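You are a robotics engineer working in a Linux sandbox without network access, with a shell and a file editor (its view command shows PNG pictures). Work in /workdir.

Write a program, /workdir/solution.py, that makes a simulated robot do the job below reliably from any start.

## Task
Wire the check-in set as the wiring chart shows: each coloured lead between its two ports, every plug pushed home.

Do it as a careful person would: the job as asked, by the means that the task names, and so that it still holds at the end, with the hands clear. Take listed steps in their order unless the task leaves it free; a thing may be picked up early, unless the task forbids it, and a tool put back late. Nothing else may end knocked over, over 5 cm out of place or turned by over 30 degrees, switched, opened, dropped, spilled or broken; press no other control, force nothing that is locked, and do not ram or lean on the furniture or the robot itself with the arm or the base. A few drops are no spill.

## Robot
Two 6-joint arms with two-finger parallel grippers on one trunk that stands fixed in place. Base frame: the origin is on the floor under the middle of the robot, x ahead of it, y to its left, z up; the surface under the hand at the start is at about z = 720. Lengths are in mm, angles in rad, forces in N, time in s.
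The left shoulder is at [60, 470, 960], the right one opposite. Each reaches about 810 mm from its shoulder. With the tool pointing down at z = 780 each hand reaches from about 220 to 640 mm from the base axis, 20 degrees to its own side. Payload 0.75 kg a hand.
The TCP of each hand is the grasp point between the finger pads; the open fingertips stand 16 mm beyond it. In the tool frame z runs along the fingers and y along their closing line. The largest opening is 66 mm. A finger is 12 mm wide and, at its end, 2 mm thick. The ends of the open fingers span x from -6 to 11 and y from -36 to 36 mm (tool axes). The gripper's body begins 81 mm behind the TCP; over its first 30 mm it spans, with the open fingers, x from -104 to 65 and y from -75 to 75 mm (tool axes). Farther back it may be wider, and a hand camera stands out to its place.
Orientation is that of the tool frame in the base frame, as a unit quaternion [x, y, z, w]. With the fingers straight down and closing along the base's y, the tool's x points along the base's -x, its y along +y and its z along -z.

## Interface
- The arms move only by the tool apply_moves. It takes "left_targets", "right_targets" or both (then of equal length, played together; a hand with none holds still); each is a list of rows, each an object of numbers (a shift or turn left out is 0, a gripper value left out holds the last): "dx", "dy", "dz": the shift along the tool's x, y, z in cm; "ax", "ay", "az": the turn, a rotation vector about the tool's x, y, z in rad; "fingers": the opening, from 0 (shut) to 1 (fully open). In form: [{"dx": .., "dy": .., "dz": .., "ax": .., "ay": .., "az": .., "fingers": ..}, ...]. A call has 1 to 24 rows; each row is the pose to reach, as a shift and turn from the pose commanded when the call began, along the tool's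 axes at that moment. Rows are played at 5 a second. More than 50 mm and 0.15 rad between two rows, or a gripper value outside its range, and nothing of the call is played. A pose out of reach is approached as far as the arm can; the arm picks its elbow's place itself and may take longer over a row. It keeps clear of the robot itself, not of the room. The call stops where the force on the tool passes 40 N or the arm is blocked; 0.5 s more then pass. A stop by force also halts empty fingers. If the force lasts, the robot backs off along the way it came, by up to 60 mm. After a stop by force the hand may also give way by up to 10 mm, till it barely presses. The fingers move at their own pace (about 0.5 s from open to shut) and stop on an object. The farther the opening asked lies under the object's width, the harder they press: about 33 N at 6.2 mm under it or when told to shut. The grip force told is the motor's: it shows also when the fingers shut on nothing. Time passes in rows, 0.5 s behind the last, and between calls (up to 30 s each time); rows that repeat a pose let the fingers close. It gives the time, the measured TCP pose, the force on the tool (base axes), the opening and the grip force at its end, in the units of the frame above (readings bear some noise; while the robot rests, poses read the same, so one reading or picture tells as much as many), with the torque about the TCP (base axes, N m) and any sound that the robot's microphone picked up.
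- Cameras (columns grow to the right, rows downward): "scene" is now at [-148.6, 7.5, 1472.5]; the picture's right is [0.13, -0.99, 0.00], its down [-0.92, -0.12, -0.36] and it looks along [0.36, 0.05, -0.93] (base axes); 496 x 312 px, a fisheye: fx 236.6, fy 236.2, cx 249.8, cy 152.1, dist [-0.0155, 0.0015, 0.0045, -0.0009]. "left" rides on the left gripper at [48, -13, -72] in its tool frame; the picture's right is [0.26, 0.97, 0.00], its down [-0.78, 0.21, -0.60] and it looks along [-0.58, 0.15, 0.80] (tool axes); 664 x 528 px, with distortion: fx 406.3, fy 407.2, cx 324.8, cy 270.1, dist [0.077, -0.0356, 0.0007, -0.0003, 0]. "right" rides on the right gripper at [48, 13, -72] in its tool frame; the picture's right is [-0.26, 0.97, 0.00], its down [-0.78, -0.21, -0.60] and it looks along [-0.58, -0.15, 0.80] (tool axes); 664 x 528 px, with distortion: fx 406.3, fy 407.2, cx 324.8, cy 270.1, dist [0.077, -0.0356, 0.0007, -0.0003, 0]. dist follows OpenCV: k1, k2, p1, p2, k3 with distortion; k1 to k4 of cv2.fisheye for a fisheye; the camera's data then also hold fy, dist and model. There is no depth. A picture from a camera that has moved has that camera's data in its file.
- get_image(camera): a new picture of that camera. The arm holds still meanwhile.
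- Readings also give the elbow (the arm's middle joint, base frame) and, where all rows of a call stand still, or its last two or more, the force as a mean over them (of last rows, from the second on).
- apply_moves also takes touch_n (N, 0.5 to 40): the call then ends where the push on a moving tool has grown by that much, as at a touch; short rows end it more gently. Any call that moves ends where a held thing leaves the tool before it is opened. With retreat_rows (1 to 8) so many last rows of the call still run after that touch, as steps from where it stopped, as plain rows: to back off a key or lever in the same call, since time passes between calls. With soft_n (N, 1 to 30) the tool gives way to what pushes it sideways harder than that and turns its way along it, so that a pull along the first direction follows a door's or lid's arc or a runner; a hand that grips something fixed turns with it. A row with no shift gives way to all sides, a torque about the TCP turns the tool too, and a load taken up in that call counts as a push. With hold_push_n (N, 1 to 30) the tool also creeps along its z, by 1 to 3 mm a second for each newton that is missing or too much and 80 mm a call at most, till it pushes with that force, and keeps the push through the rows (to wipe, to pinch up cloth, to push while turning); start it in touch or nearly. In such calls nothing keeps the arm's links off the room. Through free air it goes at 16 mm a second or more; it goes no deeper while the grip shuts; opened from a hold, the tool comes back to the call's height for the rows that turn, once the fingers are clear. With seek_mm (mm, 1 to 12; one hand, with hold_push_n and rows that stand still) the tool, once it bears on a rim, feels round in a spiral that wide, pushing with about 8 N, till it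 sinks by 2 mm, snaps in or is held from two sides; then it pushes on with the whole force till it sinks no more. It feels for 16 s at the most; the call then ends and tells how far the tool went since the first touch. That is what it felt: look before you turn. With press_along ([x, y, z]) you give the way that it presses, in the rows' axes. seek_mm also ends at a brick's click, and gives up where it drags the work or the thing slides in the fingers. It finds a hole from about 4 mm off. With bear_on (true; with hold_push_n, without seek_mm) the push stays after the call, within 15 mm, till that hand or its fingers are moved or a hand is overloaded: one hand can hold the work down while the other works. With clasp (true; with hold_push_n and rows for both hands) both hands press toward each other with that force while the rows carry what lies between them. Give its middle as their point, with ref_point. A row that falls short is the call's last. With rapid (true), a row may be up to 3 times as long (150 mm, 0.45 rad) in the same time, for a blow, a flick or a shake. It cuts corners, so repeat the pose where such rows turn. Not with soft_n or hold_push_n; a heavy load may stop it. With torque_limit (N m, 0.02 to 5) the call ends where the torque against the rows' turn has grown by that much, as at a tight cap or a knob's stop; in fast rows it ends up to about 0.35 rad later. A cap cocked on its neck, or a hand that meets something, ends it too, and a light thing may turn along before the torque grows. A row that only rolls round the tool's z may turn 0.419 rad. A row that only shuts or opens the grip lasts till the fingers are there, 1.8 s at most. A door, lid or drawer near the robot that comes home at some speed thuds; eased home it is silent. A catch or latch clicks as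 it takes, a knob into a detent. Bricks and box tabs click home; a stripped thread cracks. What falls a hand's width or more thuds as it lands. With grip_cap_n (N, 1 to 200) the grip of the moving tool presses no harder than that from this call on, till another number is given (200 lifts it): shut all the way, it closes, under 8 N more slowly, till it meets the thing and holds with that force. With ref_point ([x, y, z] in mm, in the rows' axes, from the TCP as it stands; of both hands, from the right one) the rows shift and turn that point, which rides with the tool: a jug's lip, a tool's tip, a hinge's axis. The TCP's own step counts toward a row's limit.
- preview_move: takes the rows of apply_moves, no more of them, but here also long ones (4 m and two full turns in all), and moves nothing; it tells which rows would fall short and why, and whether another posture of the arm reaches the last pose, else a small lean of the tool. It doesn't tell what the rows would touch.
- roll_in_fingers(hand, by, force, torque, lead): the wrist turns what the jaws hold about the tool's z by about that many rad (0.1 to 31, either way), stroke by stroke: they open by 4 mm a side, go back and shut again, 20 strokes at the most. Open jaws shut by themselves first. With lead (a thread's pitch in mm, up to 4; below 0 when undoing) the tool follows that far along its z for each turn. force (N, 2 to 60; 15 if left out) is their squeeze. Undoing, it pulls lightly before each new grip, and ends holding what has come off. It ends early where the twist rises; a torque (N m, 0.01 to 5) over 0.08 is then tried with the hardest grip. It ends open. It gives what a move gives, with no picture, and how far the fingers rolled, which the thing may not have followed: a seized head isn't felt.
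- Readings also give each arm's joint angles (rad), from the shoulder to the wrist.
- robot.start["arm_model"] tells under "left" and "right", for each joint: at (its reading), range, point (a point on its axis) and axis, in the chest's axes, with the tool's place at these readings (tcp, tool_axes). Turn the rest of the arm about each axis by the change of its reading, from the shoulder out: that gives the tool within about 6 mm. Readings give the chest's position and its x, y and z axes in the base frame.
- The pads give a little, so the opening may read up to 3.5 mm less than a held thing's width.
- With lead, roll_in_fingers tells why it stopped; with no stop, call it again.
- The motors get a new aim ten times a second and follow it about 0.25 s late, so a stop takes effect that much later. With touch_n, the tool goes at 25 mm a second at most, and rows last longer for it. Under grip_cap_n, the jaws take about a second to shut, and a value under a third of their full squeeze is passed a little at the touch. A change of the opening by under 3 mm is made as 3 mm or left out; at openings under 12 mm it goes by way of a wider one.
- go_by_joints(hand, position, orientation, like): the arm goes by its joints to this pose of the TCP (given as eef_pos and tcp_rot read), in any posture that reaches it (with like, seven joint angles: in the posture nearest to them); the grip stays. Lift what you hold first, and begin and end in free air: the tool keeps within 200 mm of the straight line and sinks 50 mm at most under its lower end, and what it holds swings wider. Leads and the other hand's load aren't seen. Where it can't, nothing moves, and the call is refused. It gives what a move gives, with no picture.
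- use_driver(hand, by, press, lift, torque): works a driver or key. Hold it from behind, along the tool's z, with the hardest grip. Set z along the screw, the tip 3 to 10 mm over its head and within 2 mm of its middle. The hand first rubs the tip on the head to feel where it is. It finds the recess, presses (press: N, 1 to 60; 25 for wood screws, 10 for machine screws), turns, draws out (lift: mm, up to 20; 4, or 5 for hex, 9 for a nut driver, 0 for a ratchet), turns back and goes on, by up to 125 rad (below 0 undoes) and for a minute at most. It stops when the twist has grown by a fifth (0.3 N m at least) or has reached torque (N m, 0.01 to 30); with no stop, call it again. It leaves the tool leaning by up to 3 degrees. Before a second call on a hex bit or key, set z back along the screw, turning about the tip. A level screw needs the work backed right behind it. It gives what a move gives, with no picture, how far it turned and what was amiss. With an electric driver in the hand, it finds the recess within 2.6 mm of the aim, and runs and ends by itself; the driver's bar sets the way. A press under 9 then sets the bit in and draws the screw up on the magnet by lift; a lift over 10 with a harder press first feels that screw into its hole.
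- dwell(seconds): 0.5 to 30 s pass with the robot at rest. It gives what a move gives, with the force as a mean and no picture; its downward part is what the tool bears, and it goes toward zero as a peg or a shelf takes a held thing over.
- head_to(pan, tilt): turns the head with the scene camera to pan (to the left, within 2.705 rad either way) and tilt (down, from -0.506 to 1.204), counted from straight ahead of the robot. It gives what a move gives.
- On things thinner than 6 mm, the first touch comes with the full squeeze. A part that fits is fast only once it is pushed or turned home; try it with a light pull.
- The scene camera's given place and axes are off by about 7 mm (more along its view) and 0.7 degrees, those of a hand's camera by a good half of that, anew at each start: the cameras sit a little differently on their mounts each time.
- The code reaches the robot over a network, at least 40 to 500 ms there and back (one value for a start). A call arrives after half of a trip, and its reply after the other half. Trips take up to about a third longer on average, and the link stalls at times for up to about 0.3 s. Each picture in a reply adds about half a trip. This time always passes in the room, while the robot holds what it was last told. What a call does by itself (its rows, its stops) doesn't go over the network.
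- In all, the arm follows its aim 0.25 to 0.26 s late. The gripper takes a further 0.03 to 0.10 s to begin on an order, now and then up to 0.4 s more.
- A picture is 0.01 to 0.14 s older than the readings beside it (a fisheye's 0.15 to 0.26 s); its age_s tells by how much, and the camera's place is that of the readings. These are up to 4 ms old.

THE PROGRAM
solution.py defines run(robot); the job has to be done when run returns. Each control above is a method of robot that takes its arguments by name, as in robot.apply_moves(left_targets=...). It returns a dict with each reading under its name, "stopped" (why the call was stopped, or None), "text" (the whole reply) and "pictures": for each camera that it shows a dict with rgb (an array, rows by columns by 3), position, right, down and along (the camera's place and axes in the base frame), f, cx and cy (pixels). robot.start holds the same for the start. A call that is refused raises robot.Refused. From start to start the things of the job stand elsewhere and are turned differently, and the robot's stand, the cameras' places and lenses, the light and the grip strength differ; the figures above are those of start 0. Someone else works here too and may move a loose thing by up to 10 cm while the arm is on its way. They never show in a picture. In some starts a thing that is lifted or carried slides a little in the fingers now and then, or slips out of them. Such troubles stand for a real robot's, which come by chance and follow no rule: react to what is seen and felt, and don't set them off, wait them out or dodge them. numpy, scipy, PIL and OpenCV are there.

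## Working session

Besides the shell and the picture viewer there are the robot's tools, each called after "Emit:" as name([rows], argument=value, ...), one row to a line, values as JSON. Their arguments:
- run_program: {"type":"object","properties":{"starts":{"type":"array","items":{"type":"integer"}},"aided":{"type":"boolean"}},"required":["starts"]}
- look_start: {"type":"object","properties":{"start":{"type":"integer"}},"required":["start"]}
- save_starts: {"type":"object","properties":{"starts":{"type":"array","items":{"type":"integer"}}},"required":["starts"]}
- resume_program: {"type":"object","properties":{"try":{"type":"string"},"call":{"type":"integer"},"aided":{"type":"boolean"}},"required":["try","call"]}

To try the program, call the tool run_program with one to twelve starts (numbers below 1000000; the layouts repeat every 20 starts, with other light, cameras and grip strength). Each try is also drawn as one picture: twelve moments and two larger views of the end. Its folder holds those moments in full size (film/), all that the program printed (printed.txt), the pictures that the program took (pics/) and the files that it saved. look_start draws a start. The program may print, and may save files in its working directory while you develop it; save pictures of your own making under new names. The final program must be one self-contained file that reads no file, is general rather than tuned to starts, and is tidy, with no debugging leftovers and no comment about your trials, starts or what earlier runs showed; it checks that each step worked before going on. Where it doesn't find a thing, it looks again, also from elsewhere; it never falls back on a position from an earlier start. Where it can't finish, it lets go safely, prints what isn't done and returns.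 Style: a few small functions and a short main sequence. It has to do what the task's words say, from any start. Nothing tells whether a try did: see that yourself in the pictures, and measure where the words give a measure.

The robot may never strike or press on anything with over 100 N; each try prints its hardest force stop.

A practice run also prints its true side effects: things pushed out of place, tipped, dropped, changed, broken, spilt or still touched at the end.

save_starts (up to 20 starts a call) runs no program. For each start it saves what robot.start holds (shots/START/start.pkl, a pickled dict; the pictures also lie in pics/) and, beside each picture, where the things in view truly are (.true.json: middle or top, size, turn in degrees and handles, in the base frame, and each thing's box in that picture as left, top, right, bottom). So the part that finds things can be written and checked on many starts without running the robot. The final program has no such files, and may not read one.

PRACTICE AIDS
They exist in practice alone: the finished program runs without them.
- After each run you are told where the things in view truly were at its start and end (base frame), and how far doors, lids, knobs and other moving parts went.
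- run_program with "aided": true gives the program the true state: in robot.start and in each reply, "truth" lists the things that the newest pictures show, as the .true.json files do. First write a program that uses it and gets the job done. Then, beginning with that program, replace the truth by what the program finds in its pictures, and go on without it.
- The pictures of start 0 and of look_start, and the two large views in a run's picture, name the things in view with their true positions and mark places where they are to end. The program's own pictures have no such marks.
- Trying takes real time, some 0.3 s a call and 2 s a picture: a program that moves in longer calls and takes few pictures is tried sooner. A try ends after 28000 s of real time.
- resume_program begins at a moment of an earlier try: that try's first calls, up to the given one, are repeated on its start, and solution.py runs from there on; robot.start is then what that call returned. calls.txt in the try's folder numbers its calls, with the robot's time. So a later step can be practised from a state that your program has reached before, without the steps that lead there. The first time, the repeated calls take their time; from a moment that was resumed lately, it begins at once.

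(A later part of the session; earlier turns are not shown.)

Emit:
run_program(starts=[52,53,54,55,56,57,58,59,60,61,62,63])

```text
start 52: the program ran to its end; ended at 1380 s after 746 calls; force stops 6, the hardest at 40 N; side effects: none; picture: runs/029_start52/film.png
truly, at the start (base frame, mm): green lead middle [341.0, 174.0, 723.0]; green plug middle [406.0, 284.0, 725.0], turned -61.0 degrees; green plug middle [470.0, 169.0, 725.0], turned -61.0 degrees; orange lead middle [323.0, 51.0, 725.0]; orange plug middle [437.0, 105.0, 726.0], turned -95.0 degrees; orange plug middle [430.0, -19.0, 725.0], turned -96.0 degrees; blue lead middle [376.0, 7.0, 723.0]; blue plug middle [502.0, 39.0, 727.0], turned -105.0 degrees; blue plug middle [467.0, -88.0, 727.0], turned -106.0 degrees; red lead middle [363.0, -375.0, 723.0]; red plug middle [445.0, -276.0, 726.0], turned -70.0 degrees; red plug middle [490.0, -400.0, 726.0], turned -70.0 degrees
truly, at the end (base frame, mm): green lead middle [413.0, 141.0, 741.0]; green plug middle [516.0, 42.0, 761.0], turned -90.0 degrees; orange lead middle [427.0, 18.0, 742.0]; orange plug middle [516.0, -5.0, 761.0], turned -89.0 degrees; blue lead middle [416.0, -145.0, 739.0]; red lead middle [414.0, -248.0, 740.0]; red plug middle [516.0, -354.0, 761.0], turned -91.0 degrees; short rail middle [375.0, 397.0, 728.0], turned 0.0 degrees; short rail middle [375.0, 443.0, 728.0], turned 0.0 degrees; long rail middle [430.0, 489.0, 728.0], turned 0.0 degrees; long rail middle [430.0, 535.0, 728.0], turned 0.0 degrees; side wall middle [475.0, 588.0, 754.0], turned 0.0 degrees; side wall middle [475.0, 632.0, 754.0], turned 0.0 degrees; wall stand middle [475.0, 610.0, 728.0], turned -90.0 degrees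; corner post middle [304.0, 760.0, 762.0], turned -90.0 degrees; red goal wall middle [364.0, 755.0, 750.0], turned -90.0 degrees
[43] r30 bLAN [-52, -41, -16] put
[81] r16 rDC [-71, -222, 20] f1.5 in@12 ok@19-22ss/1.5,-0.7 x-0.0 DC IN
[165] r25 rDC [-28, -348, -36] f1.4 in@6 ok@14-16s/2.2,-0.8 x-0.5 POWER
[240] l30 oC [-78, 154, -5] f-0.4 in@9 ok@14-16/0.9,-0.5 x1.2 KEY WRITER
[315] r35 oA [-82, 15, -14] L(4,0,0,33)r5 f0.8 in@6 ok@19-25/1.2,-0.6 x-0.2 USB 2
[399] DRAW bLAN [-17, 92, 33] drag r0.5 [-61, 63, 33] by [-57.8   0. ] L(0,0,14)r3 w2.2
[426] l30 gC [-112, 341, 29] f-0.8 in@6 ok@12-16/1.0,-0.7 x-0.1 PRINTER
[498] r30 bLAN [-74, 89, 33] put
[527] r30 bLAN [-44, -195, -26] f0.9 in@3 ok@14-16s/1.1,-0.8 x-0.3 DOOR LOCKS
[599] r30 bLAN [-61, 92, 47] f1.0 in@3 ok@16-19ss/1.1,-1.1 x0.3 LAN 2
[667] l30 gA [-48, 226, 29] f-0.1 in@6 ok@14-16/0.2,-0.4 x0.1 USB 1
review x-0.1 x0.8 x-0.1 x-0.4 x-0.3 x-0.8 x-0.8 x-0.7
All leads are plugged in.
calls 746 t 1380.2 cpu 103 MB 377

start 53: the program ran to its end; ended at 1323 s after 711 calls; force stops 13, the hardest at 50 N; side effects: none; picture: runs/029_start53/film.png
truly, at the start (base frame, mm): green lead middle [286.0, 141.0, 723.0]; green plug middle [400.0, 200.0, 725.0], turned -93.0 degrees; green plug middle [392.0, 68.0, 725.0], turned -93.0 degrees; orange lead middle [324.0, -12.0, 724.0]; orange plug middle [460.0, -11.0, 725.0], turned -119.0 degrees; orange plug middle [373.0, -133.0, 726.0], turned -126.0 degrees; blue lead middle [335.0, -156.0, 723.0]; blue plug middle [438.0, -76.0, 727.0], turned -88.0 degrees; blue plug middle [455.0, -209.0, 727.0], turned -83.0 degrees; red lead middle [307.0, -396.0, 723.0]; red plug middle [367.0, -282.0, 726.0], turned -59.0 degrees; red plug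 middle [436.0, -395.0, 726.0], turned -59.0 degrees; short rail middle [325.0, 397.0, 728.0], turned 0.0 degrees
truly, at the end (base frame, mm): green lead middle [363.0, 140.0, 740.0]; green plug middle [466.0, 238.0, 761.0], turned -89.0 degrees; orange lead middle [358.0, 62.0, 740.0]; blue lead middle [359.0, -165.0, 740.0]; blue plug middle [469.0, -240.0, 761.0], turned -90.0 degrees; red lead middle [363.0, -248.0, 742.0]; red plug middle [466.0, -142.0, 761.0], turned -89.0 degrees; red plug middle [464.0, -354.0, 761.0], turned -91.0 degrees; short rail middle [325.0, 397.0, 728.0], turned 0.0 degrees; short rail middle [325.0, 443.0, 728.0], turned 0.0 degrees; long rail middle [380.0, 489.0, 728.0], turned 0.0 degrees; long rail middle [380.0, 535.0, 728.0], turned 0.0 degrees; side wall middle [425.0, 588.0, 754.0], turned 0.0 degrees; side wall middle [425.0, 632.0, 754.0], turned 0.0 degrees; wall stand middle [425.0, 610.0, 728.0], turned -90.0 degrees
[50] l30 oC [-8, 32, -29] f0.0 in@9 ok@14-16/1.0,-0.3 x0.7 KEY WRITER
[129] r30 oA [-97, -89, -45] f0.9 in@6 ok@19-25ss/1.7,-1.1 x0.1 USB 2
[212] r16 rDC [-31, -338, 32] f1.2 in@6 NO@-40sssssss/-0.1,-0.9 x-1.4 POWER
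[299] r25 rDC [-100, -228, 6] f1.8 in@6 ok@14-16s/0.9,-0.4 x-0.0 DC IN
[374] l30 gC [-66, 250, -3] f-0.8 in@12 ok@12-16/0.8,-1.0 x-0.5 PRINTER
[454] l30 gA [-74, 117, -8] put
[486] l30 gA [-44, 88, -14] f0.5 in@6 ok@16-19s/1.1,-1.2 x-0.9 USB 1
[557] r30 bLAN [-31, -26, 2] f1.8 in@3 ok@14-19s/1.9,-1.3 x-0.1 LAN 2
[625] DRAW bLAN [-39, -161, -172]
[629] r35 bLAN [-13, -158, 7] f1.1 in@3 ok@14-16s/0.9,-1.2 x-0.1 DOOR LOCKS
review x-2.2 x-0.0 x-0.3 x0.1 x0.3 x-0.5 x-0.4 x-1.1
All leads are plugged in.
calls 711 t 1322.7 cpu 98 MB 385

start 54: the program ran to its end; ended at 1088 s after 665 calls; force stops 9, the hardest at 40 N; side effects: none; picture: runs/029_start54/film.png
truly, at the start (base frame, mm): green lead middle [300.0, 64.0, 723.0]; green plug middle [365.0, 173.0, 725.0], turned -64.0 degrees; green plug middle [429.0, 57.0, 725.0], turned -60.0 degrees; orange lead middle [292.0, -83.0, 724.0]; orange plug middle [391.0, -6.0, 725.0], turned -81.0 degrees; orange plug middle [412.0, -127.0, 725.0], turned -85.0 degrees; blue lead middle [280.0, -109.0, 723.0]; blue plug middle [406.0, -68.0, 727.0], turned -99.0 degrees; blue plug middle [375.0, -196.0, 727.0], turned -102.0 degrees; red lead middle [271.0, -316.0, 723.0]; red plug middle [394.0, -277.0, 726.0], turned -103.0 degrees; red plug middle [365.0, -405.0, 726.0], turned -103.0 degrees
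truly, at the end (base frame, mm): green lead middle [363.0, 139.0, 740.0]; green plug middle [466.0, 238.0, 761.0], turned -90.0 degrees; orange lead middle [358.0, 62.0, 740.0]; orange plug middle [466.0, 128.0, 761.0], turned -90.0 degrees; blue lead middle [359.0, -165.0, 740.0]; blue plug middle [469.0, -240.0, 761.0], turned -90.0 degrees; red lead middle [364.0, -249.0, 743.0]; red plug middle [466.0, -142.0, 761.0], turned -89.0 degrees; red plug middle [466.0, -354.0, 761.0], turned -90.0 degrees; short rail middle [325.0, 397.0, 728.0], turned 0.0 degrees; short rail middle [325.0, 443.0, 728.0], turned 0.0 degrees; long rail middle [380.0, 489.0, 728.0], turned 0.0 degrees; long rail middle [380.0, 535.0, 728.0], turned 0.0 degrees; side wall middle [425.0, 588.0, 754.0], turned 0.0 degrees; side wall middle [425.0, 632.0, 754.0], turned 0.0 degrees; wall stand middle [425.0, 610.0, 728.0], turned -90.0 degrees
[44] l30 oC [-75, 46, 8] f-0.3 in@9 ok@12-16s/0.8,-0.6 x-0.2 KEY WRITER
[122] r30 oA [-53, -78, -36] f1.0 in@6 ok@16-19s/1.7,-1.2 x-0.8 USB 2
[204] r30 rDC [-72, -230, -14] f1.4 in@6 ok@16-19s/1.9,-1.0 x0.1 DC IN
[284] r16 rDC [-102, -361, -49] f1.4 in@3 ok@14-16ss/1.2,-0.7 x-0.3 POWER
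[358] l30 gA [-39, 114, 30] f0.7 in@9 ok@19-22s/1.3,-0.6 x-0.7 USB 1
[440] l30 gC [-102, 230, 25] f-0.2 in@6 ok@12-19ss/1.2,-0.8 x-0.6 PRINTER
[516] r30 bLAN [-63, -19, -9] f1.3 in@3 ok@14-19/1.8,-1.2 x0.2 LAN 2
[585] r30 bLAN [-94, -148, -12] f-0.9 in@3 ok@14-16s/0.6,-0.1 x-0.4 DOOR LOCKS
review x-0.4 x-0.4 x-0.2 x0.0 x-0.3 x-0.5 x-1.1 x-0.6
All leads are plugged in.
calls 665 t 1087.9 cpu 88 MB 415

start 55: the program ran to its end; ended at 999 s after 691 calls; force stops 5, the hardest at 40 N; side effects: none; picture: runs/029_start55/film.png
truly, at the start (base frame, mm): green lead middle [294.0, 202.0, 723.0]; green plug middle [422.0, 208.0, 725.0], turned -118.0 degrees; green plug middle [360.0, 91.0, 725.0], turned -118.0 degrees; orange lead middle [296.0, -184.0, 724.0]; orange plug middle [348.0, -67.0, 726.0], turned -54.0 degrees; orange plug middle [425.0, -174.0, 725.0], turned -55.0 degrees; blue lead middle [268.0, -169.0, 724.0]; blue plug middle [392.0, -119.0, 727.0], turned -101.0 degrees; blue plug middle [367.0, -250.0, 728.0], turned -94.0 degrees; red lead middle [305.0, -337.0, 723.0]; red plug middle [432.0, -316.0, 726.0], turned -111.0 degrees; red plug middle [384.0, -439.0, 726.0], turned -111.0 degrees
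truly, at the end (base frame, mm): green lead middle [363.0, 90.0, 740.0]; green plug middle [466.0, 188.0, 761.0], turned -90.0 degrees; orange lead middle [358.0, 11.0, 741.0]; blue lead middle [359.0, -222.0, 739.0]; blue plug middle [469.0, -146.0, 761.0], turned -90.0 degrees; blue plug middle [469.0, -290.0, 761.0], turned -90.0 degrees; red lead middle [364.0, -296.0, 742.0]; red plug middle [466.0, -192.0, 761.0], turned -90.0 degrees; red plug middle [466.0, -404.0, 761.0], turned -91.0 degrees; short rail middle [325.0, 393.0, 728.0], turned 0.0 degrees; short rail middle [325.0, 347.0, 728.0], turned 0.0 degrees; long rail middle [380.0, 439.0, 728.0], turned 0.0 degrees; long rail middle [380.0, 485.0, 728.0], turned 0.0 degrees; side wall middle [425.0, 538.0, 754.0], turned 0.0 degrees; side wall middle [425.0, 582.0, 754.0], turned 0.0 degrees; wall stand middle [425.0, 560.0, 728.0], turned -90.0 degrees
[44] l35 gA [-107, 185, -28] f0.2 in@9 ok@16-19/0.9,-0.7 x-0.2 USB 1
[123] l30 gC [-42, 306, 24] f-0.7 in@9 ok@12-16/0.8,-0.7 x-0.4 PRINTER
[206] r20 rDC [-82, -345, -21] f1.0 in@6 ok@12-16ss/1.5,-0.4 x0.4 POWER
[282] r20 oC [-120, 41, 37] put
[316] r30 oA [-39, -70, -16] f0.4 in@6 ok@14-16/1.3,-1.0 x0.2 USB 2
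[392] r30 rDC [-34, -221, -21] f1.4 in@6 ok@12-16/1.8,-1.0 x0.3 DC IN
[468] l30 oC [-72, 176, 16] f-0.4 in@12 ok@12-16/0.8,-0.2 x1.1 KEY WRITER
[541] r35 bLAN [-103, -150, -14] f-1.4 in@3 ok@14-19ss/2.5,-0.5 x-1.7 DOOR LOCKS
[610] r30 bLAN [-75, -18, 14] f0.7 in@3 ok@16-19s/1.4,-0.6 x0.0 LAN 2
review x-0.1 x0.3 x0.2 x0.2 x-0.0 x0.0 x-0.8 x-0.4
All leads are plugged in.
calls 691 t 999.3 cpu 96 MB 362

start 56: the program did not end by itself; ended at 75 s after 47 calls; force stops 0; side effects: none; picture: runs/029_start56/film.png
truly, at the start (base frame, mm): green lead middle [260.0, 65.0, 724.0]; green plug middle [351.0, 156.0, 725.0], turned -75.0 degrees; green plug middle [384.0, 28.0, 725.0], turned -75.0 degrees; orange lead middle [272.0, 3.0, 723.0]; orange plug middle [364.0, 92.0, 725.0], turned -77.0 degrees; orange plug middle [394.0, -37.0, 725.0], turned -77.0 degrees; blue lead middle [295.0, -151.0, 723.0]; blue plug middle [406.0, -82.0, 727.0], turned -88.0 degrees; blue plug middle [410.0, -214.0, 727.0], turned -88.0 degrees; red lead middle [272.0, -291.0, 723.0]; red plug middle [401.0, -282.0, 726.0], turned -117.0 degrees; red plug middle [341.0, -400.0, 726.0], turned -117.0 degrees; wiring chart middle [705.0, -171.0, 853.0], turned -91.0 degrees
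truly, at the end (base frame, mm): green lead middle [260.0, 65.0, 724.0]; green plug middle [351.0, 156.0, 725.0], turned -75.0 degrees; green plug middle [384.0, 28.0, 725.0], turned -75.0 degrees; orange lead middle [272.0, 3.0, 723.0]; orange plug middle [364.0, 92.0, 725.0], turned -77.0 degrees; orange plug middle [394.0, -37.0, 725.0], turned -77.0 degrees; blue lead middle [295.0, -151.0, 723.0]; blue plug middle [406.0, -82.0, 727.0], turned -88.0 degrees; blue plug middle [410.0, -214.0, 727.0], turned -88.0 degrees; red lead middle [272.0, -291.0, 723.0]; red plug middle [401.0, -282.0, 726.0], turned -117.0 degrees; red plug middle [341.0, -400.0, 726.0], turned -117.0 degrees; short rail middle [325.0, 397.0, 728.0], turned 0.0 degrees; wiring chart middle [705.0, -171.0, 853.0], turned -91.0 degrees; short rail middle [325.0, 443.0, 728.0], turned 0.0 degrees

start 57: the program ran to its end; ended at 1207 s after 649 calls; force stops 5, the hardest at 40 N; side effects: none; picture: runs/029_start57/film.png
truly, at the start (base frame, mm): green lead middle [304.0, 117.0, 724.0]; green plug middle [429.0, 160.0, 725.0], turned -103.0 degrees; green plug middle [396.0, 31.0, 725.0], turned -99.0 degrees; orange lead middle [338.0, 50.0, 723.0]; orange plug middle [450.0, 115.0, 725.0], turned -91.0 degrees; orange plug middle [447.0, -17.0, 725.0], turned -92.0 degrees; blue lead middle [289.0, -130.0, 723.0]; blue plug middle [401.0, -63.0, 727.0], turned -90.0 degrees; blue plug middle [402.0, -195.0, 727.0], turned -90.0 degrees; red lead middle [268.0, -308.0, 723.0]; red plug middle [376.0, -237.0, 726.0], turned -87.0 degrees; red plug middle [382.0, -369.0, 726.0], turned -87.0 degrees; wiring chart middle [714.0, 15.0, 853.0], turned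 -89.0 degrees; short rail middle [325.0, 397.0, 728.0], turned 0.0 degrees
truly, at the end (base frame, mm): green lead middle [363.0, 141.0, 742.0]; green plug middle [466.0, 238.0, 761.0], turned -90.0 degrees; orange lead middle [358.0, 60.0, 740.0]; orange plug middle [466.0, 128.0, 761.0], turned -90.0 degrees; blue lead middle [359.0, -172.0, 739.0]; blue plug middle [469.0, -240.0, 761.0], turned -90.0 degrees; red lead middle [364.0, -247.0, 743.0]; red plug middle [466.0, -142.0, 761.0], turned -90.0 degrees; red plug middle [466.0, -354.0, 761.0], turned -90.0 degrees; short rail middle [325.0, 397.0, 728.0], turned 0.0 degrees; short rail middle [325.0, 443.0, 728.0], turned 0.0 degrees; long rail middle [380.0, 489.0, 728.0], turned 0.0 degrees; long rail middle [380.0, 535.0, 728.0], turned 0.0 degrees; side wall middle [425.0, 588.0, 754.0], turned 0.0 degrees; side wall middle [425.0, 632.0, 754.0], turned 0.0 degrees; wall stand middle [425.0, 610.0, 728.0], turned -90.0 degrees
[43] r30 rDC [-90, -187, 2] f1.3 in@6 ok@19-22ss/2.9,-0.7 x-0.0 DC IN
[124] r16 rDC [-82, -322, -35] f1.6 in@3 ok@12-16ss/2.0,-1.7 x-0.2 POWER
[200] l30 gC [-38, 207, -13] f-0.4 in@9 ok@14-16/0.7,-0.2 x-0.3 PRINTER
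[276] l30 gA [-70, 78, -27] f0.6 in@3 ok@14-16/0.9,-0.3 x-0.2 USB 1
[351] r30 oA [-19, 33, -3] f0.9 in@6 ok@14-19/1.0,-0.7 x0.1 USB 2
[427] l30 oC [-16, 166, 0] f-0.2 in@9 ok@14-16/1.2,-0.4 x1.0 KEY WRITER
[500] r30 bLAN [-67, -145, 0] f-0.5 in@3 ok@14-19s/2.5,-0.2 x-0.1 DOOR LOCKS
[568] r30 bLAN [-67, -11, 14] f0.9 in@3 ok@14-19/1.9,-0.7 x-0.2 LAN 2
review x-0.3 x-0.3 x-0.4 x-0.2 x-0.0 x-0.5 x0.8 x-0.4
All leads are plugged in.
calls 649 t 1206.5 cpu 78 MB 376

start 58: the program ran to its end; ended at 943 s after 656 calls; force stops 5, the hardest at 40 N; side effects: none; picture: runs/029_start58/film.png
truly, at the start (base frame, mm): green lead middle [329.0, 197.0, 723.0]; green plug middle [406.0, 299.0, 725.0], turned -68.0 degrees; green plug middle [456.0, 176.0, 725.0], turned -68.0 degrees; orange lead middle [368.0, -60.0, 723.0]; orange plug middle [496.0, -19.0, 725.0], turned -103.0 degrees; orange plug middle [452.0, -152.0, 725.0], turned -100.0 degrees; blue lead middle [351.0, -58.0, 724.0]; blue plug middle [444.0, 31.0, 727.0], turned -78.0 degrees; blue plug middle [477.0, -91.0, 727.0], turned -74.0 degrees; red lead middle [378.0, -302.0, 723.0]; red plug middle [500.0, -259.0, 726.0], turned -101.0 degrees; red plug middle [474.0, -389.0, 726.0], turned -101.0 degrees
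truly, at the end (base frame, mm): green lead middle [413.0, 140.0, 740.0]; green plug middle [516.0, 238.0, 761.0], turned -90.0 degrees; orange lead middle [413.0, 44.0, 740.0]; orange plug middle [516.0, 128.0, 761.0], turned -90.0 degrees; blue lead middle [432.0, -121.0, 744.0]; red lead middle [415.0, -248.0, 740.0]; red plug middle [516.0, -142.0, 761.0], turned -90.0 degrees; red plug middle [516.0, -354.0, 761.0], turned -90.0 degrees; short rail middle [375.0, 397.0, 728.0], turned 0.0 degrees; short rail middle [375.0, 443.0, 728.0], turned 0.0 degrees; long rail middle [430.0, 489.0, 728.0], turned 0.0 degrees; long rail middle [430.0, 535.0, 728.0], turned 0.0 degrees; side wall middle [475.0, 588.0, 754.0], turned 0.0 degrees; side wall middle [475.0, 632.0, 754.0], turned 0.0 degrees; wall stand middle [475.0, 610.0, 728.0], turned -90.0 degrees
[43] r16 rDC [-41, -342, -12] f1.5 in@3 ok@12-16ss/1.9,-1.3 x-0.2 POWER
[116] l30 gC [-111, 355, 22] f-0.8 in@6 ok@12-16s/0.4,0.0 x-0.2 PRINTER
[191] l30 gA [-62, 232, 23] f0.2 in@9 ok@16-22s/1.4,-1.0 x-0.3 USB 1
[268] r30 bLAN [-42, -38, 16] f1.1 in@3 ok@14-16/1.7,-0.6 x-0.3 DOOR LOCKS
[343] r30 bLAN [-76, 84, 47] L(0,0,0,32)r5 f0.8 in@3 ok@14-16/1.1,-0.4 x0.1 LAN 2
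[416] l35 oC [-19, 28, -12] f0.0 in@9 ok@14-16/0.7,-0.4 x-0.3 KEY WRITER
[489] r35 oA [-67, -101, -48] f1.2 in@9 ok@19-22s/1.0,-0.5 x-0.1 USB 2
[558] DRAW rDC [-15, -213, -12] drag r0.5 [-75, -200, -12] by [-59.7   0. ] L(0,0,21)r5 w2.8
[575] r30 rDC [-73, -212, -10] f1.4 in@6 ok@14-16/1.8,-0.8 x-0.3 DC IN
review x-0.7 x-0.3 x0.1 x0.1 x0.1 x-0.0 x-0.7 x-0.4
All leads are plugged in.
calls 656 t 943.3 cpu 85 MB 377

start 59: the program did not end by itself; ended at 89 s after 48 calls; force stops 0; side effects: none; picture: runs/029_start59/film.png
truly, at the start (base frame, mm): green lead middle [272.0, 116.0, 724.0]; green plug middle [375.0, 185.0, 725.0], turned -89.0 degrees; green plug middle [389.0, 57.0, 725.0], turned -87.0 degrees; orange lead middle [318.0, 77.0, 723.0]; orange plug middle [439.0, 101.0, 725.0], turned -113.0 degrees; orange plug middle [401.0, -26.0, 725.0], turned -110.0 degrees; blue lead middle [265.0, -150.0, 723.0]; blue plug middle [372.0, -75.0, 727.0], turned -85.0 degrees; blue plug middle [383.0, -207.0, 727.0], turned -85.0 degrees; red lead middle [308.0, -301.0, 723.0]; red plug middle [426.0, -248.0, 726.0], turned -97.0 degrees; red plug middle [411.0, -379.0, 726.0], turned -97.0 degrees; short rail middle [325.0, 397.0, 728.0], turned 0.0 degrees
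truly, at the end (base frame, mm): green lead middle [272.0, 116.0, 724.0]; green plug middle [389.0, 57.0, 725.0], turned -87.0 degrees; orange lead middle [318.0, 77.0, 723.0]; orange plug middle [439.0, 101.0, 725.0], turned -113.0 degrees; orange plug middle [401.0, -26.0, 725.0], turned -110.0 degrees; blue lead middle [265.0, -150.0, 723.0]; blue plug middle [383.0, -207.0, 727.0], turned -85.0 degrees; red lead middle [308.0, -301.0, 723.0]; red plug middle [426.0, -248.0, 726.0], turned -97.0 degrees; red plug middle [411.0, -379.0, 726.0], turned -97.0 degrees; short rail middle [325.0, 397.0, 728.0], turned 0.0 degrees; short rail middle [325.0, 443.0, 728.0], turned 0.0 degrees; long rail middle [380.0, 489.0, 728.0], turned 0.0 degrees; long rail middle [380.0, 535.0, 728.0], turned 0.0 degrees; side wall middle [425.0, 588.0, 754.0], turned 0.0 degrees; side wall middle [425.0, 632.0, 754.0], turned 0.0 degrees

start 60: the program ran to its end; ended at 1009 s after 670 calls; force stops 7, the hardest at 40 N; side effects: none; picture: runs/029_start60/film.png
truly, at the start (base frame, mm): green lead middle [372.0, 82.0, 723.0]; green plug middle [468.0, 168.0, 725.0], turned -78.0 degrees; green plug middle [494.0, 39.0, 725.0], turned -79.0 degrees; orange lead middle [368.0, 39.0, 724.0]; orange plug middle [481.0, 92.0, 725.0], turned -94.0 degrees; orange plug middle [474.0, -39.0, 725.0], turned -97.0 degrees; blue lead middle [345.0, -146.0, 723.0]; blue plug middle [454.0, -73.0, 727.0], turned -85.0 degrees; blue plug middle [462.0, -205.0, 727.0], turned -88.0 degrees; red lead middle [339.0, -161.0, 724.0]; red plug middle [479.0, -155.0, 726.0], turned -113.0 degrees; red plug middle [398.0, -264.0, 726.0], turned -111.0 degrees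; short rail middle [375.0, 397.0, 728.0], turned 0.0 degrees; short rail middle [375.0, 443.0, 728.0], turned 0.0 degrees; wiring chart middle [778.0, -108.0, 853.0], turned -93.0 degrees
truly, at the end (base frame, mm): green lead middle [413.0, 140.0, 740.0]; green plug middle [516.0, 238.0, 761.0], turned -90.0 degrees; orange lead middle [408.0, 62.0, 740.0]; blue lead middle [409.0, -165.0, 740.0]; blue plug middle [519.0, -96.0, 761.0], turned -90.0 degrees; red lead middle [414.0, -248.0, 742.0]; red plug middle [516.0, -142.0, 761.0], turned -90.0 degrees; red plug middle [516.0, -354.0, 761.0], turned -91.0 degrees; short rail middle [375.0, 397.0, 728.0], turned 0.0 degrees; short rail middle [375.0, 443.0, 728.0], turned 0.0 degrees; long rail middle [430.0, 489.0, 728.0], turned 0.0 degrees; long rail middle [430.0, 535.0, 728.0], turned 0.0 degrees; side wall middle [475.0, 588.0, 754.0], turned 0.0 degrees; side wall middle [475.0, 632.0, 754.0], turned 0.0 degrees; wall stand middle [475.0, 610.0, 728.0], turned -90.0 degrees; red goal wall middle [363.0, 755.0, 750.0], turned -90.0 degrees
[43] r20 rDC [-118, -218, -22] f0.4 in@3 ok@12-16ss/1.9,-1.1 x0.1 POWER
[117] r25 rDC [-35, -107, 19] f1.5 in@6 ok@16-19s/1.6,-1.0 x0.0 DC IN
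[201] r35 oA [-42, 9, -7] f0.6 in@6 ok@14-19/1.0,-0.6 x0.0 USB 2
[292] l30 oC [-35, 141, -7] f-0.3 in@12 ok@14-16/1.0,-0.5 x0.4 KEY WRITER
[369] l30 gC [-49, 222, 13] f-1.2 in@6 ok@12-16s/1.0,-0.5 x-0.1 PRINTER
[444] l30 gA [-25, 89, -16] f0.5 in@6 ok@19-22s/1.8,-1.0 x0.0 USB 1
[521] r30 bLAN [-64, -23, 5] f0.3 in@3 ok@16-19s/1.1,-0.1 x-0.0 LAN 2
[590] r30 bLAN [-57, -155, 2] f-0.8 in@3 ok@14-16s/1.3,-0.1 x0.3 DOOR LOCKS
review x-0.4 x-0.1 x-0.1 x0.0 x-0.2 x0.0 x0.8 x0.0
All leads are plugged in.
calls 670 t 1009.3 cpu 94 MB 389

start 61: the program ran to its end; ended at 1024 s after 701 calls; force stops 8, the hardest at 40 N; side effects: none; picture: runs/029_start61/film.png
truly, at the start (base frame, mm): green lead middle [255.0, 12.0, 721.0]; green plug middle [336.0, 113.0, 725.0], turned -65.0 degrees; green plug middle [378.0, -5.0, 727.0], turned -67.0 degrees; orange lead middle [342.0, 10.0, 724.0]; orange plug middle [455.0, 70.0, 725.0], turned -92.0 degrees; orange plug middle [449.0, -62.0, 725.0], turned -94.0 degrees; blue lead middle [346.0, -88.0, 723.0]; blue plug middle [461.0, -24.0, 727.0], turned -91.0 degrees; blue plug middle [458.0, -156.0, 727.0], turned -91.0 degrees; red lead middle [275.0, -288.0, 722.0]; red plug middle [392.0, -233.0, 726.0], turned -96.0 degrees; red plug middle [379.0, -364.0, 726.0], turned -96.0 degrees; short rail middle [375.0, 347.0, 728.0], turned 0.0 degrees; short rail middle [375.0, 393.0, 728.0], turned 0.0 degrees
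truly, at the end (base frame, mm): green lead middle [413.0, 91.0, 741.0]; green plug middle [516.0, 188.0, 761.0], turned -90.0 degrees; orange lead middle [408.0, 9.0, 740.0]; orange plug middle [516.0, 78.0, 761.0], turned -90.0 degrees; blue lead middle [409.0, -219.0, 739.0]; blue plug middle [519.0, -290.0, 761.0], turned -90.0 degrees; red lead middle [415.0, -298.0, 740.0]; red plug middle [516.0, -404.0, 761.0], turned -90.0 degrees; short rail middle [375.0, 393.0, 728.0], turned 0.0 degrees; short rail middle [375.0, 347.0, 728.0], turned 0.0 degrees; long rail middle [430.0, 439.0, 728.0], turned 0.0 degrees; long rail middle [430.0, 485.0, 728.0], turned 0.0 degrees; side wall middle [475.0, 538.0, 754.0], turned 0.0 degrees; side wall middle [475.0, 582.0, 754.0], turned 0.0 degrees; wall stand middle [475.0, 560.0, 728.0], turned -90.0 degrees; corner post middle [304.0, 710.0, 762.0], turned -90.0 degrees
[45] r25 bLAN [-61, -56, -1] f0.3 in@3 ok@14-16s/1.4,-0.7 x-0.1 DOOR LOCKS
[123] r30 bLAN [-59, 80, 29] f0.5 in@3 ok@14-19s/0.8,-0.5 x0.3 LAN 2
[219] l30 gC [-181, 219, 25] f-0.7 NOIN@5 f-0.5 in@9 ok@14-16/1.0,-0.4 x0.0 PRINTER
[316] r30 gA [-134, 79, -38] f1.0 in@6 ok@14-19s/1.6,-1.2 x0.3 USB 1
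[396] r30 oA [-89, -78, -32] L(4,0,0,33)r5 f1.1 in@6 ok@16-19s/1.1,-0.6 x0.1 USB 2
[477] l30 oC [-60, 171, 12] f-0.1 in@12 ok@19-22s/0.6,0.0 x1.0 KEY WRITER
[551] r30 rDC [-124, -135, -5] f0.9 in@6 ok@16-19s/1.7,-0.8 x0.1 DC IN
[621] r20 rDC [-136, -272, -35] f0.8 in@6 ok@14-16ss/2.0,-0.9 x0.0 POWER
review x0.3 x-0.3 x-0.0 x0.2 x0.1 x-0.1 x0.1 x-0.2
All leads are plugged in.
calls 701 t 1024.0 cpu 89 MB 415

start 62: the program ran to its end; ended at 995 s after 667 calls; force stops 3, the hardest at 40 N; side effects: none; picture: runs/029_start62/film.png
truly, at the start (base frame, mm): green lead middle [267.0, 183.0, 723.0]; green plug middle [394.0, 206.0, 725.0], turned -111.0 degrees; green plug middle [348.0, 82.0, 725.0], turned -110.0 degrees; orange lead middle [320.0, 77.0, 724.0]; orange plug middle [448.0, 85.0, 725.0], turned -117.0 degrees; orange plug middle [388.0, -32.0, 725.0], turned -117.0 degrees; blue lead middle [249.0, 3.0, 724.0]; blue plug middle [378.0, 27.0, 727.0], turned -110.0 degrees; blue plug middle [333.0, -97.0, 727.0], turned -110.0 degrees; red lead middle [319.0, -323.0, 723.0]; red plug middle [445.0, -292.0, 726.0], turned -107.0 degrees; red plug middle [406.0, -418.0, 726.0], turned -107.0 degrees; short rail middle [325.0, 397.0, 728.0], turned 0.0 degrees
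truly, at the end (base frame, mm): green lead middle [363.0, 140.0, 740.0]; green plug middle [466.0, 238.0, 761.0], turned -90.0 degrees; orange lead middle [358.0, 63.0, 741.0]; orange plug middle [466.0, 128.0, 761.0], turned -90.0 degrees; blue lead middle [359.0, -169.0, 739.0]; blue plug middle [469.0, -240.0, 761.0], turned -90.0 degrees; red lead middle [364.0, -247.0, 743.0]; red plug middle [466.0, -142.0, 761.0], turned -90.0 degrees; red plug middle [466.0, -354.0, 761.0], turned -89.0 degrees; short rail middle [325.0, 397.0, 728.0], turned 0.0 degrees; short rail middle [325.0, 443.0, 728.0], turned 0.0 degrees; long rail middle [380.0, 489.0, 728.0], turned 0.0 degrees; long rail middle [380.0, 535.0, 728.0], turned 0.0 degrees; side wall middle [425.0, 588.0, 754.0], turned 0.0 degrees; side wall middle [425.0, 632.0, 754.0], turned 0.0 degrees; wall stand middle [425.0, 610.0, 728.0], turned -90.0 degrees
[45] r30 bLAN [-136, -51, -20] f-0.6 in@3 ok@14-16s/1.9,-0.5 x-0.2 DOOR LOCKS
[122] r30 bLAN [-92, 72, 44] f0.1 in@3 ok@14-19/1.1,-0.5 x-0.0 LAN 2
[200] l30 gA [-119, 127, -20] f-1.0 in@6 ok@14-19/1.3,-0.8 x-0.8 USB 1
[279] l30 gC [-70, 256, 8] f-0.7 in@6 ok@12-16/1.0,-0.5 x-0.8 PRINTER
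[365] l25 oC [-19, 126, -34] f-0.5 in@9 ok@12-16/1.1,-0.1 x-0.4 KEY WRITER
[444] l30 oA [-80, 12, -27] f0.6 in@6 ok@19-22/1.0,-0.4 x-0.1 USB 2
[518] r30 rDC [-21, -246, -16] f1.0 in@6 ok@14-16/1.7,-1.0 x-0.4 DC IN
[587] r20 rDC [-61, -374, -46] f0.6 in@3 ok@12-16ss/1.7,-0.7 x-0.1 POWER
review x0.1 x-0.2 x-0.5 x-0.3 x-0.2 x-0.5 x0.5 x-0.2
All leads are plugged in.
calls 667 t 994.8 cpu 87 MB 379

start 63: the program ran to its end; ended at 1474 s after 792 calls; force stops 5, the hardest at 40 N; side effects: none; picture: runs/029_start63/film.png
truly, at the start (base frame, mm): green lead middle [378.0, 176.0, 723.0]; green plug middle [494.0, 232.0, 725.0], turned -95.0 degrees; green plug middle [482.0, 100.0, 725.0], turned -95.0 degrees; orange lead middle [343.0, -150.0, 723.0]; orange plug middle [415.0, -51.0, 725.0], turned -70.0 degrees; orange plug middle [476.0, -167.0, 725.0], turned -72.0 degrees; blue lead middle [314.0, -181.0, 724.0]; blue plug middle [448.0, -105.0, 727.0], turned -81.0 degrees; blue plug middle [401.0, -275.0, 727.0], turned -100.0 degrees; red lead middle [347.0, -343.0, 723.0]; red plug middle [471.0, -304.0, 726.0], turned -103.0 degrees; red plug middle [441.0, -433.0, 726.0], turned -103.0 degrees
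truly, at the end (base frame, mm): green lead middle [413.0, 89.0, 739.0]; green plug middle [516.0, -8.0, 761.0], turned -90.0 degrees; orange lead middle [421.0, -24.0, 740.0]; orange plug middle [516.0, 78.0, 761.0], turned -90.0 degrees; orange plug middle [516.0, -54.0, 761.0], turned -90.0 degrees; blue lead middle [422.0, -185.0, 737.0]; blue plug middle [519.0, -290.0, 761.0], turned -91.0 degrees; red lead middle [414.0, -298.0, 740.0]; red plug middle [516.0, -404.0, 761.0], turned -91.0 degrees; short rail middle [375.0, 393.0, 728.0], turned 0.0 degrees; short rail middle [375.0, 347.0, 728.0], turned 0.0 degrees; long rail middle [430.0, 439.0, 728.0], turned 0.0 degrees; long rail middle [430.0, 485.0, 728.0], turned 0.0 degrees; side wall middle [475.0, 538.0, 754.0], turned 0.0 degrees; side wall middle [475.0, 582.0, 754.0], turned 0.0 degrees; wall stand middle [475.0, 560.0, 728.0], turned -90.0 degrees
[44] l35 gA [-34, 199, -5] f0.2 in@6 ok@25-29ss/0.9,-0.3 x-0.1 USB 1
[139] l35 gC [-21, 333, 28] f-0.5 NOIN@5 f-0.6 in@9 ok@14-16/0.9,-0.4 x-0.0 PRINTER
[238] r30 oC [-101, 53, 19] put
[272] r16 rDC [-75, -335, -13] f1.2 in@3 ok@14-16ss/2.0,-1.2 x0.1 POWER
[347] r30 rDC [-45, -207, -13] f1.2 in@6 ok@14-16s/1.7,-1.2 x-0.0 DC IN
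[422] r25 bLAN [-118, -177, -15] f0.6 in@3 ok@14-16s/1.3,-0.9 x0.6 DOOR LOCKS
[494] r30 bLAN [-69, -4, 15] f0.9 in@3 ok@14-19s/1.6,-0.6 x0.2 LAN 2
[567] r30 oA [-37, -66, -14] L(0,0,12,0)r5 put
[607] r30 oA [-37, 51, 33] f1.1 in@6 ok@16-19/1.4,-0.8 x-0.1 USB 2
[676] l30 oC [-81, 180, 35] f-0.3 NOIN@0 f-0.2 in@12 ok@14-16/1.0,-0.3 x0.5 KEY WRITER
review x-0.1 x-0.2 x-0.3 x-0.0 x-0.6 x-0.1 x0.6 x-0.6
All leads are plugged in.
calls 792 t 1473.3 cpu 103 MB 373
```

```bash
cd /workdir; for s in 56 59; do echo == $s; cut -c1-200 runs/029_start$s/log.txt | tail -30; tail -5 runs/029_start$s/calls.txt; ls -la --time-style=full-iso runs/029_start$s | cut -c23-; done; for s in 52 53 54 55 56 57 58 59 60 61 62 63; do echo $s $(stat -c '%y' runs/029_start$s/solution.py runs/029_start$s/log.txt runs/029_start$s/pics runs/029_start$s/film | cut -c12-19); done;  for s in 40 41 42 43 44 45 46 47 48 49 50 51; do echo $s $(stat -c '%y' runs/024_start$s/solution.py runs/024_start$s/log.txt runs/024_start$s/pics runs/024_start$s/film | cut -c12-19); done; df -h /workdir /tmp; du -sh runs
```

```text
== 56
  File "solution.py", line 1541 in pick_up
  File "solution.py", line 1346 in take
  File "solution.py", line 1418 in advance
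  File "solution.py", line 1546 in advance
  File "solution.py", line 1439 in run
  File "solution.py", line 1552 in run
  File "<frozen runpy>", line 88 in _run_code
  File "<frozen runpy>", line 203 in _run_module_as_main
Timeout (0:00:45)!
Thread 0x00007f4c740d5780 (most recent call first):
  File "solution.py", line 113 in project
  File "solution.py", line 189 in misses
  File "solution.py", line 82 in jacobian
  File "solution.py", line 193 in fit_edges
  File "solution.py", line 500 in fit_plug
  File "solution.py", line 1471 in g
  File "solution.py", line 605 in plugs_at
  File "solution.py", line 575 in plugs
  File "solution.py", line 1120 in survey
  File "solution.py", line 1178 in pick_up
  File "solution.py", line 1541 in pick_up
  File "solution.py", line 1346 in take
  File "solution.py", line 1418 in advance
  File "solution.py", line 1546 in advance
  File "solution.py", line 1439 in run
  File "solution.py", line 1552 in run
  File "<frozen runpy>", line 88 in _run_code
  File "<frozen runpy>", line 203 in _run_module_as_main
43 63.7 s get_image
44 69.1 s apply_moves
45 73.1 s apply_moves
46 74.7 s apply_moves
47 74.8 s get_image

ent    4096 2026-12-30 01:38:11.073076520 +0000 .
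ent    4096 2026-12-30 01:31:29.893061857 +0000 ..
ent     981 1970-01-01 00:00:00.000000000 +0000 calls.txt
ent    4096 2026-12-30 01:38:10.605076503 +0000 film
ent 1846223 1970-01-01 00:00:00.000000000 +0000 film.png
ent    5314 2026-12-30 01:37:23.513074782 +0000 log.txt
ent    4096 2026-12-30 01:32:45.607006257 +0000 pics
ent       0 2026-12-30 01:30:50.214636185 +0000 printed.txt
ent   78812 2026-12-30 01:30:49.717060389 +0000 solution.py
== 59
  File "solution.py", line 1284 in search
  File "solution.py", line 1471 in g
  File "solution.py", line 1410 in advance
  File "solution.py", line 1546 in advance
  File "solution.py", line 1439 in run
  File "solution.py", line 1552 in run
  File "<frozen runpy>", line 88 in _run_code
  File "<frozen runpy>", line 203 in _run_module_as_main
Timeout (0:00:45)!
Thread 0x00007f10c20a5780 (most recent call first):
  File "solution.py", line 117 in project
  File "solution.py", line 129 in cover
  File "solution.py", line 141 in without
  File "solution.py", line 884 in look
  File "solution.py", line 1471 in g
  File "solution.py", line 890 in look_at_table
  File "solution.py", line 1284 in search
  File "solution.py", line 1471 in g
  File "solution.py", line 1410 in advance
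  File "solution.py", line 1546 in advance
  File "solution.py", line 1439 in run
  File "solution.py", line 1552 in run
  File "<frozen runpy>", line 88 in _run_code
  File "<frozen runpy>", line 203 in _run_module_as_main
[45] OVER {('green', 'orange'): 2}
[45] SEARCH from 13 [('oA', [-66, 19, -20], 1.0), ('rDC', [-39, -200, -7], 0.85), ('rDC', [-54, -331, -7], 0.81), ('gC', [-91, 236, 0], 0.96), ('oC', [-27, 146, -23], 1.0), ('gA', [-77, 108, 3], 0.84)
[45] LAND Landing(along=0, across=0, height=0, opening=28.9) 5.0
[45] PICK [45] r30 rDC [-39, -200, -7]
44 76.8 s apply_moves
45 77.2 s get_image
46 83.6 s apply_moves
47 88.0 s apply_moves
48 89.1 s get_image

ent    4096 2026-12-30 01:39:41.945079841 +0000 .
ent    4096 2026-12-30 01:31:29.893061857 +0000 ..
ent    1001 1970-01-01 00:00:00.000000000 +0000 calls.txt
ent    4096 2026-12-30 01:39:41.933079841 +0000 film
ent 1697650 1970-01-01 00:00:00.000000000 +0000 film.png
ent    4223 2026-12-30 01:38:33.065077324 +0000 log.txt
ent    4096 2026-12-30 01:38:47.641077857 +0000 pics
ent       0 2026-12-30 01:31:30.225549320 +0000 printed.txt
ent   78812 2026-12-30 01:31:29.898620370 +0000 solution.py
52 01:31:07 02:13:50 02:13:50 02:14:28
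53 01:30:50 02:11:09 02:11:09 02:11:45
54 01:30:50 02:06:06 02:06:06 02:06:38
55 01:31:29 02:05:53 02:05:53 02:06:24
56 01:30:49 01:37:23 01:32:45 01:38:10
57 01:31:08 02:08:25 02:08:25 02:09:01
58 01:31:26 02:04:49 02:04:49 02:05:25
59 01:31:29 01:38:33 01:38:47 01:39:41
60 01:31:09 02:06:05 02:06:05 02:06:38
61 01:30:50 02:06:42 02:06:42 02:07:15
62 01:31:09 02:05:28 02:05:28 02:06:01
63 01:31:29 02:17:31 02:17:31 02:18:09
40 22:07:24 22:36:40 22:36:39 22:37:06
41 22:07:25 22:38:27 22:38:27 22:38:54
42 22:07:07 22:35:02 22:35:02 22:35:29
43 22:07:07 22:07:28 22:11:52 22:12:00
44 22:06:53 22:38:11 22:38:11 22:38:37
45 22:07:08 22:36:26 22:36:26 22:36:52
46 22:06:51 22:33:14 22:33:14 22:33:39
47 22:06:52 22:32:40 22:32:40 22:33:03
48 22:07:22 22:35:36 22:35:36 22:36:00
49 22:07:20 23:02:34 23:02:30 23:03:19
50 22:07:03 22:35:33 22:35:33 22:36:00
51 22:06:52 22:33:46 22:33:46 22:34:11
Filesystem      Size  Used Avail Use% Mounted on
/dev/vda        252G  9.0G   73G  12% /
/dev/vda        252G  9.0G   73G  12% /
7.1G	runs
```

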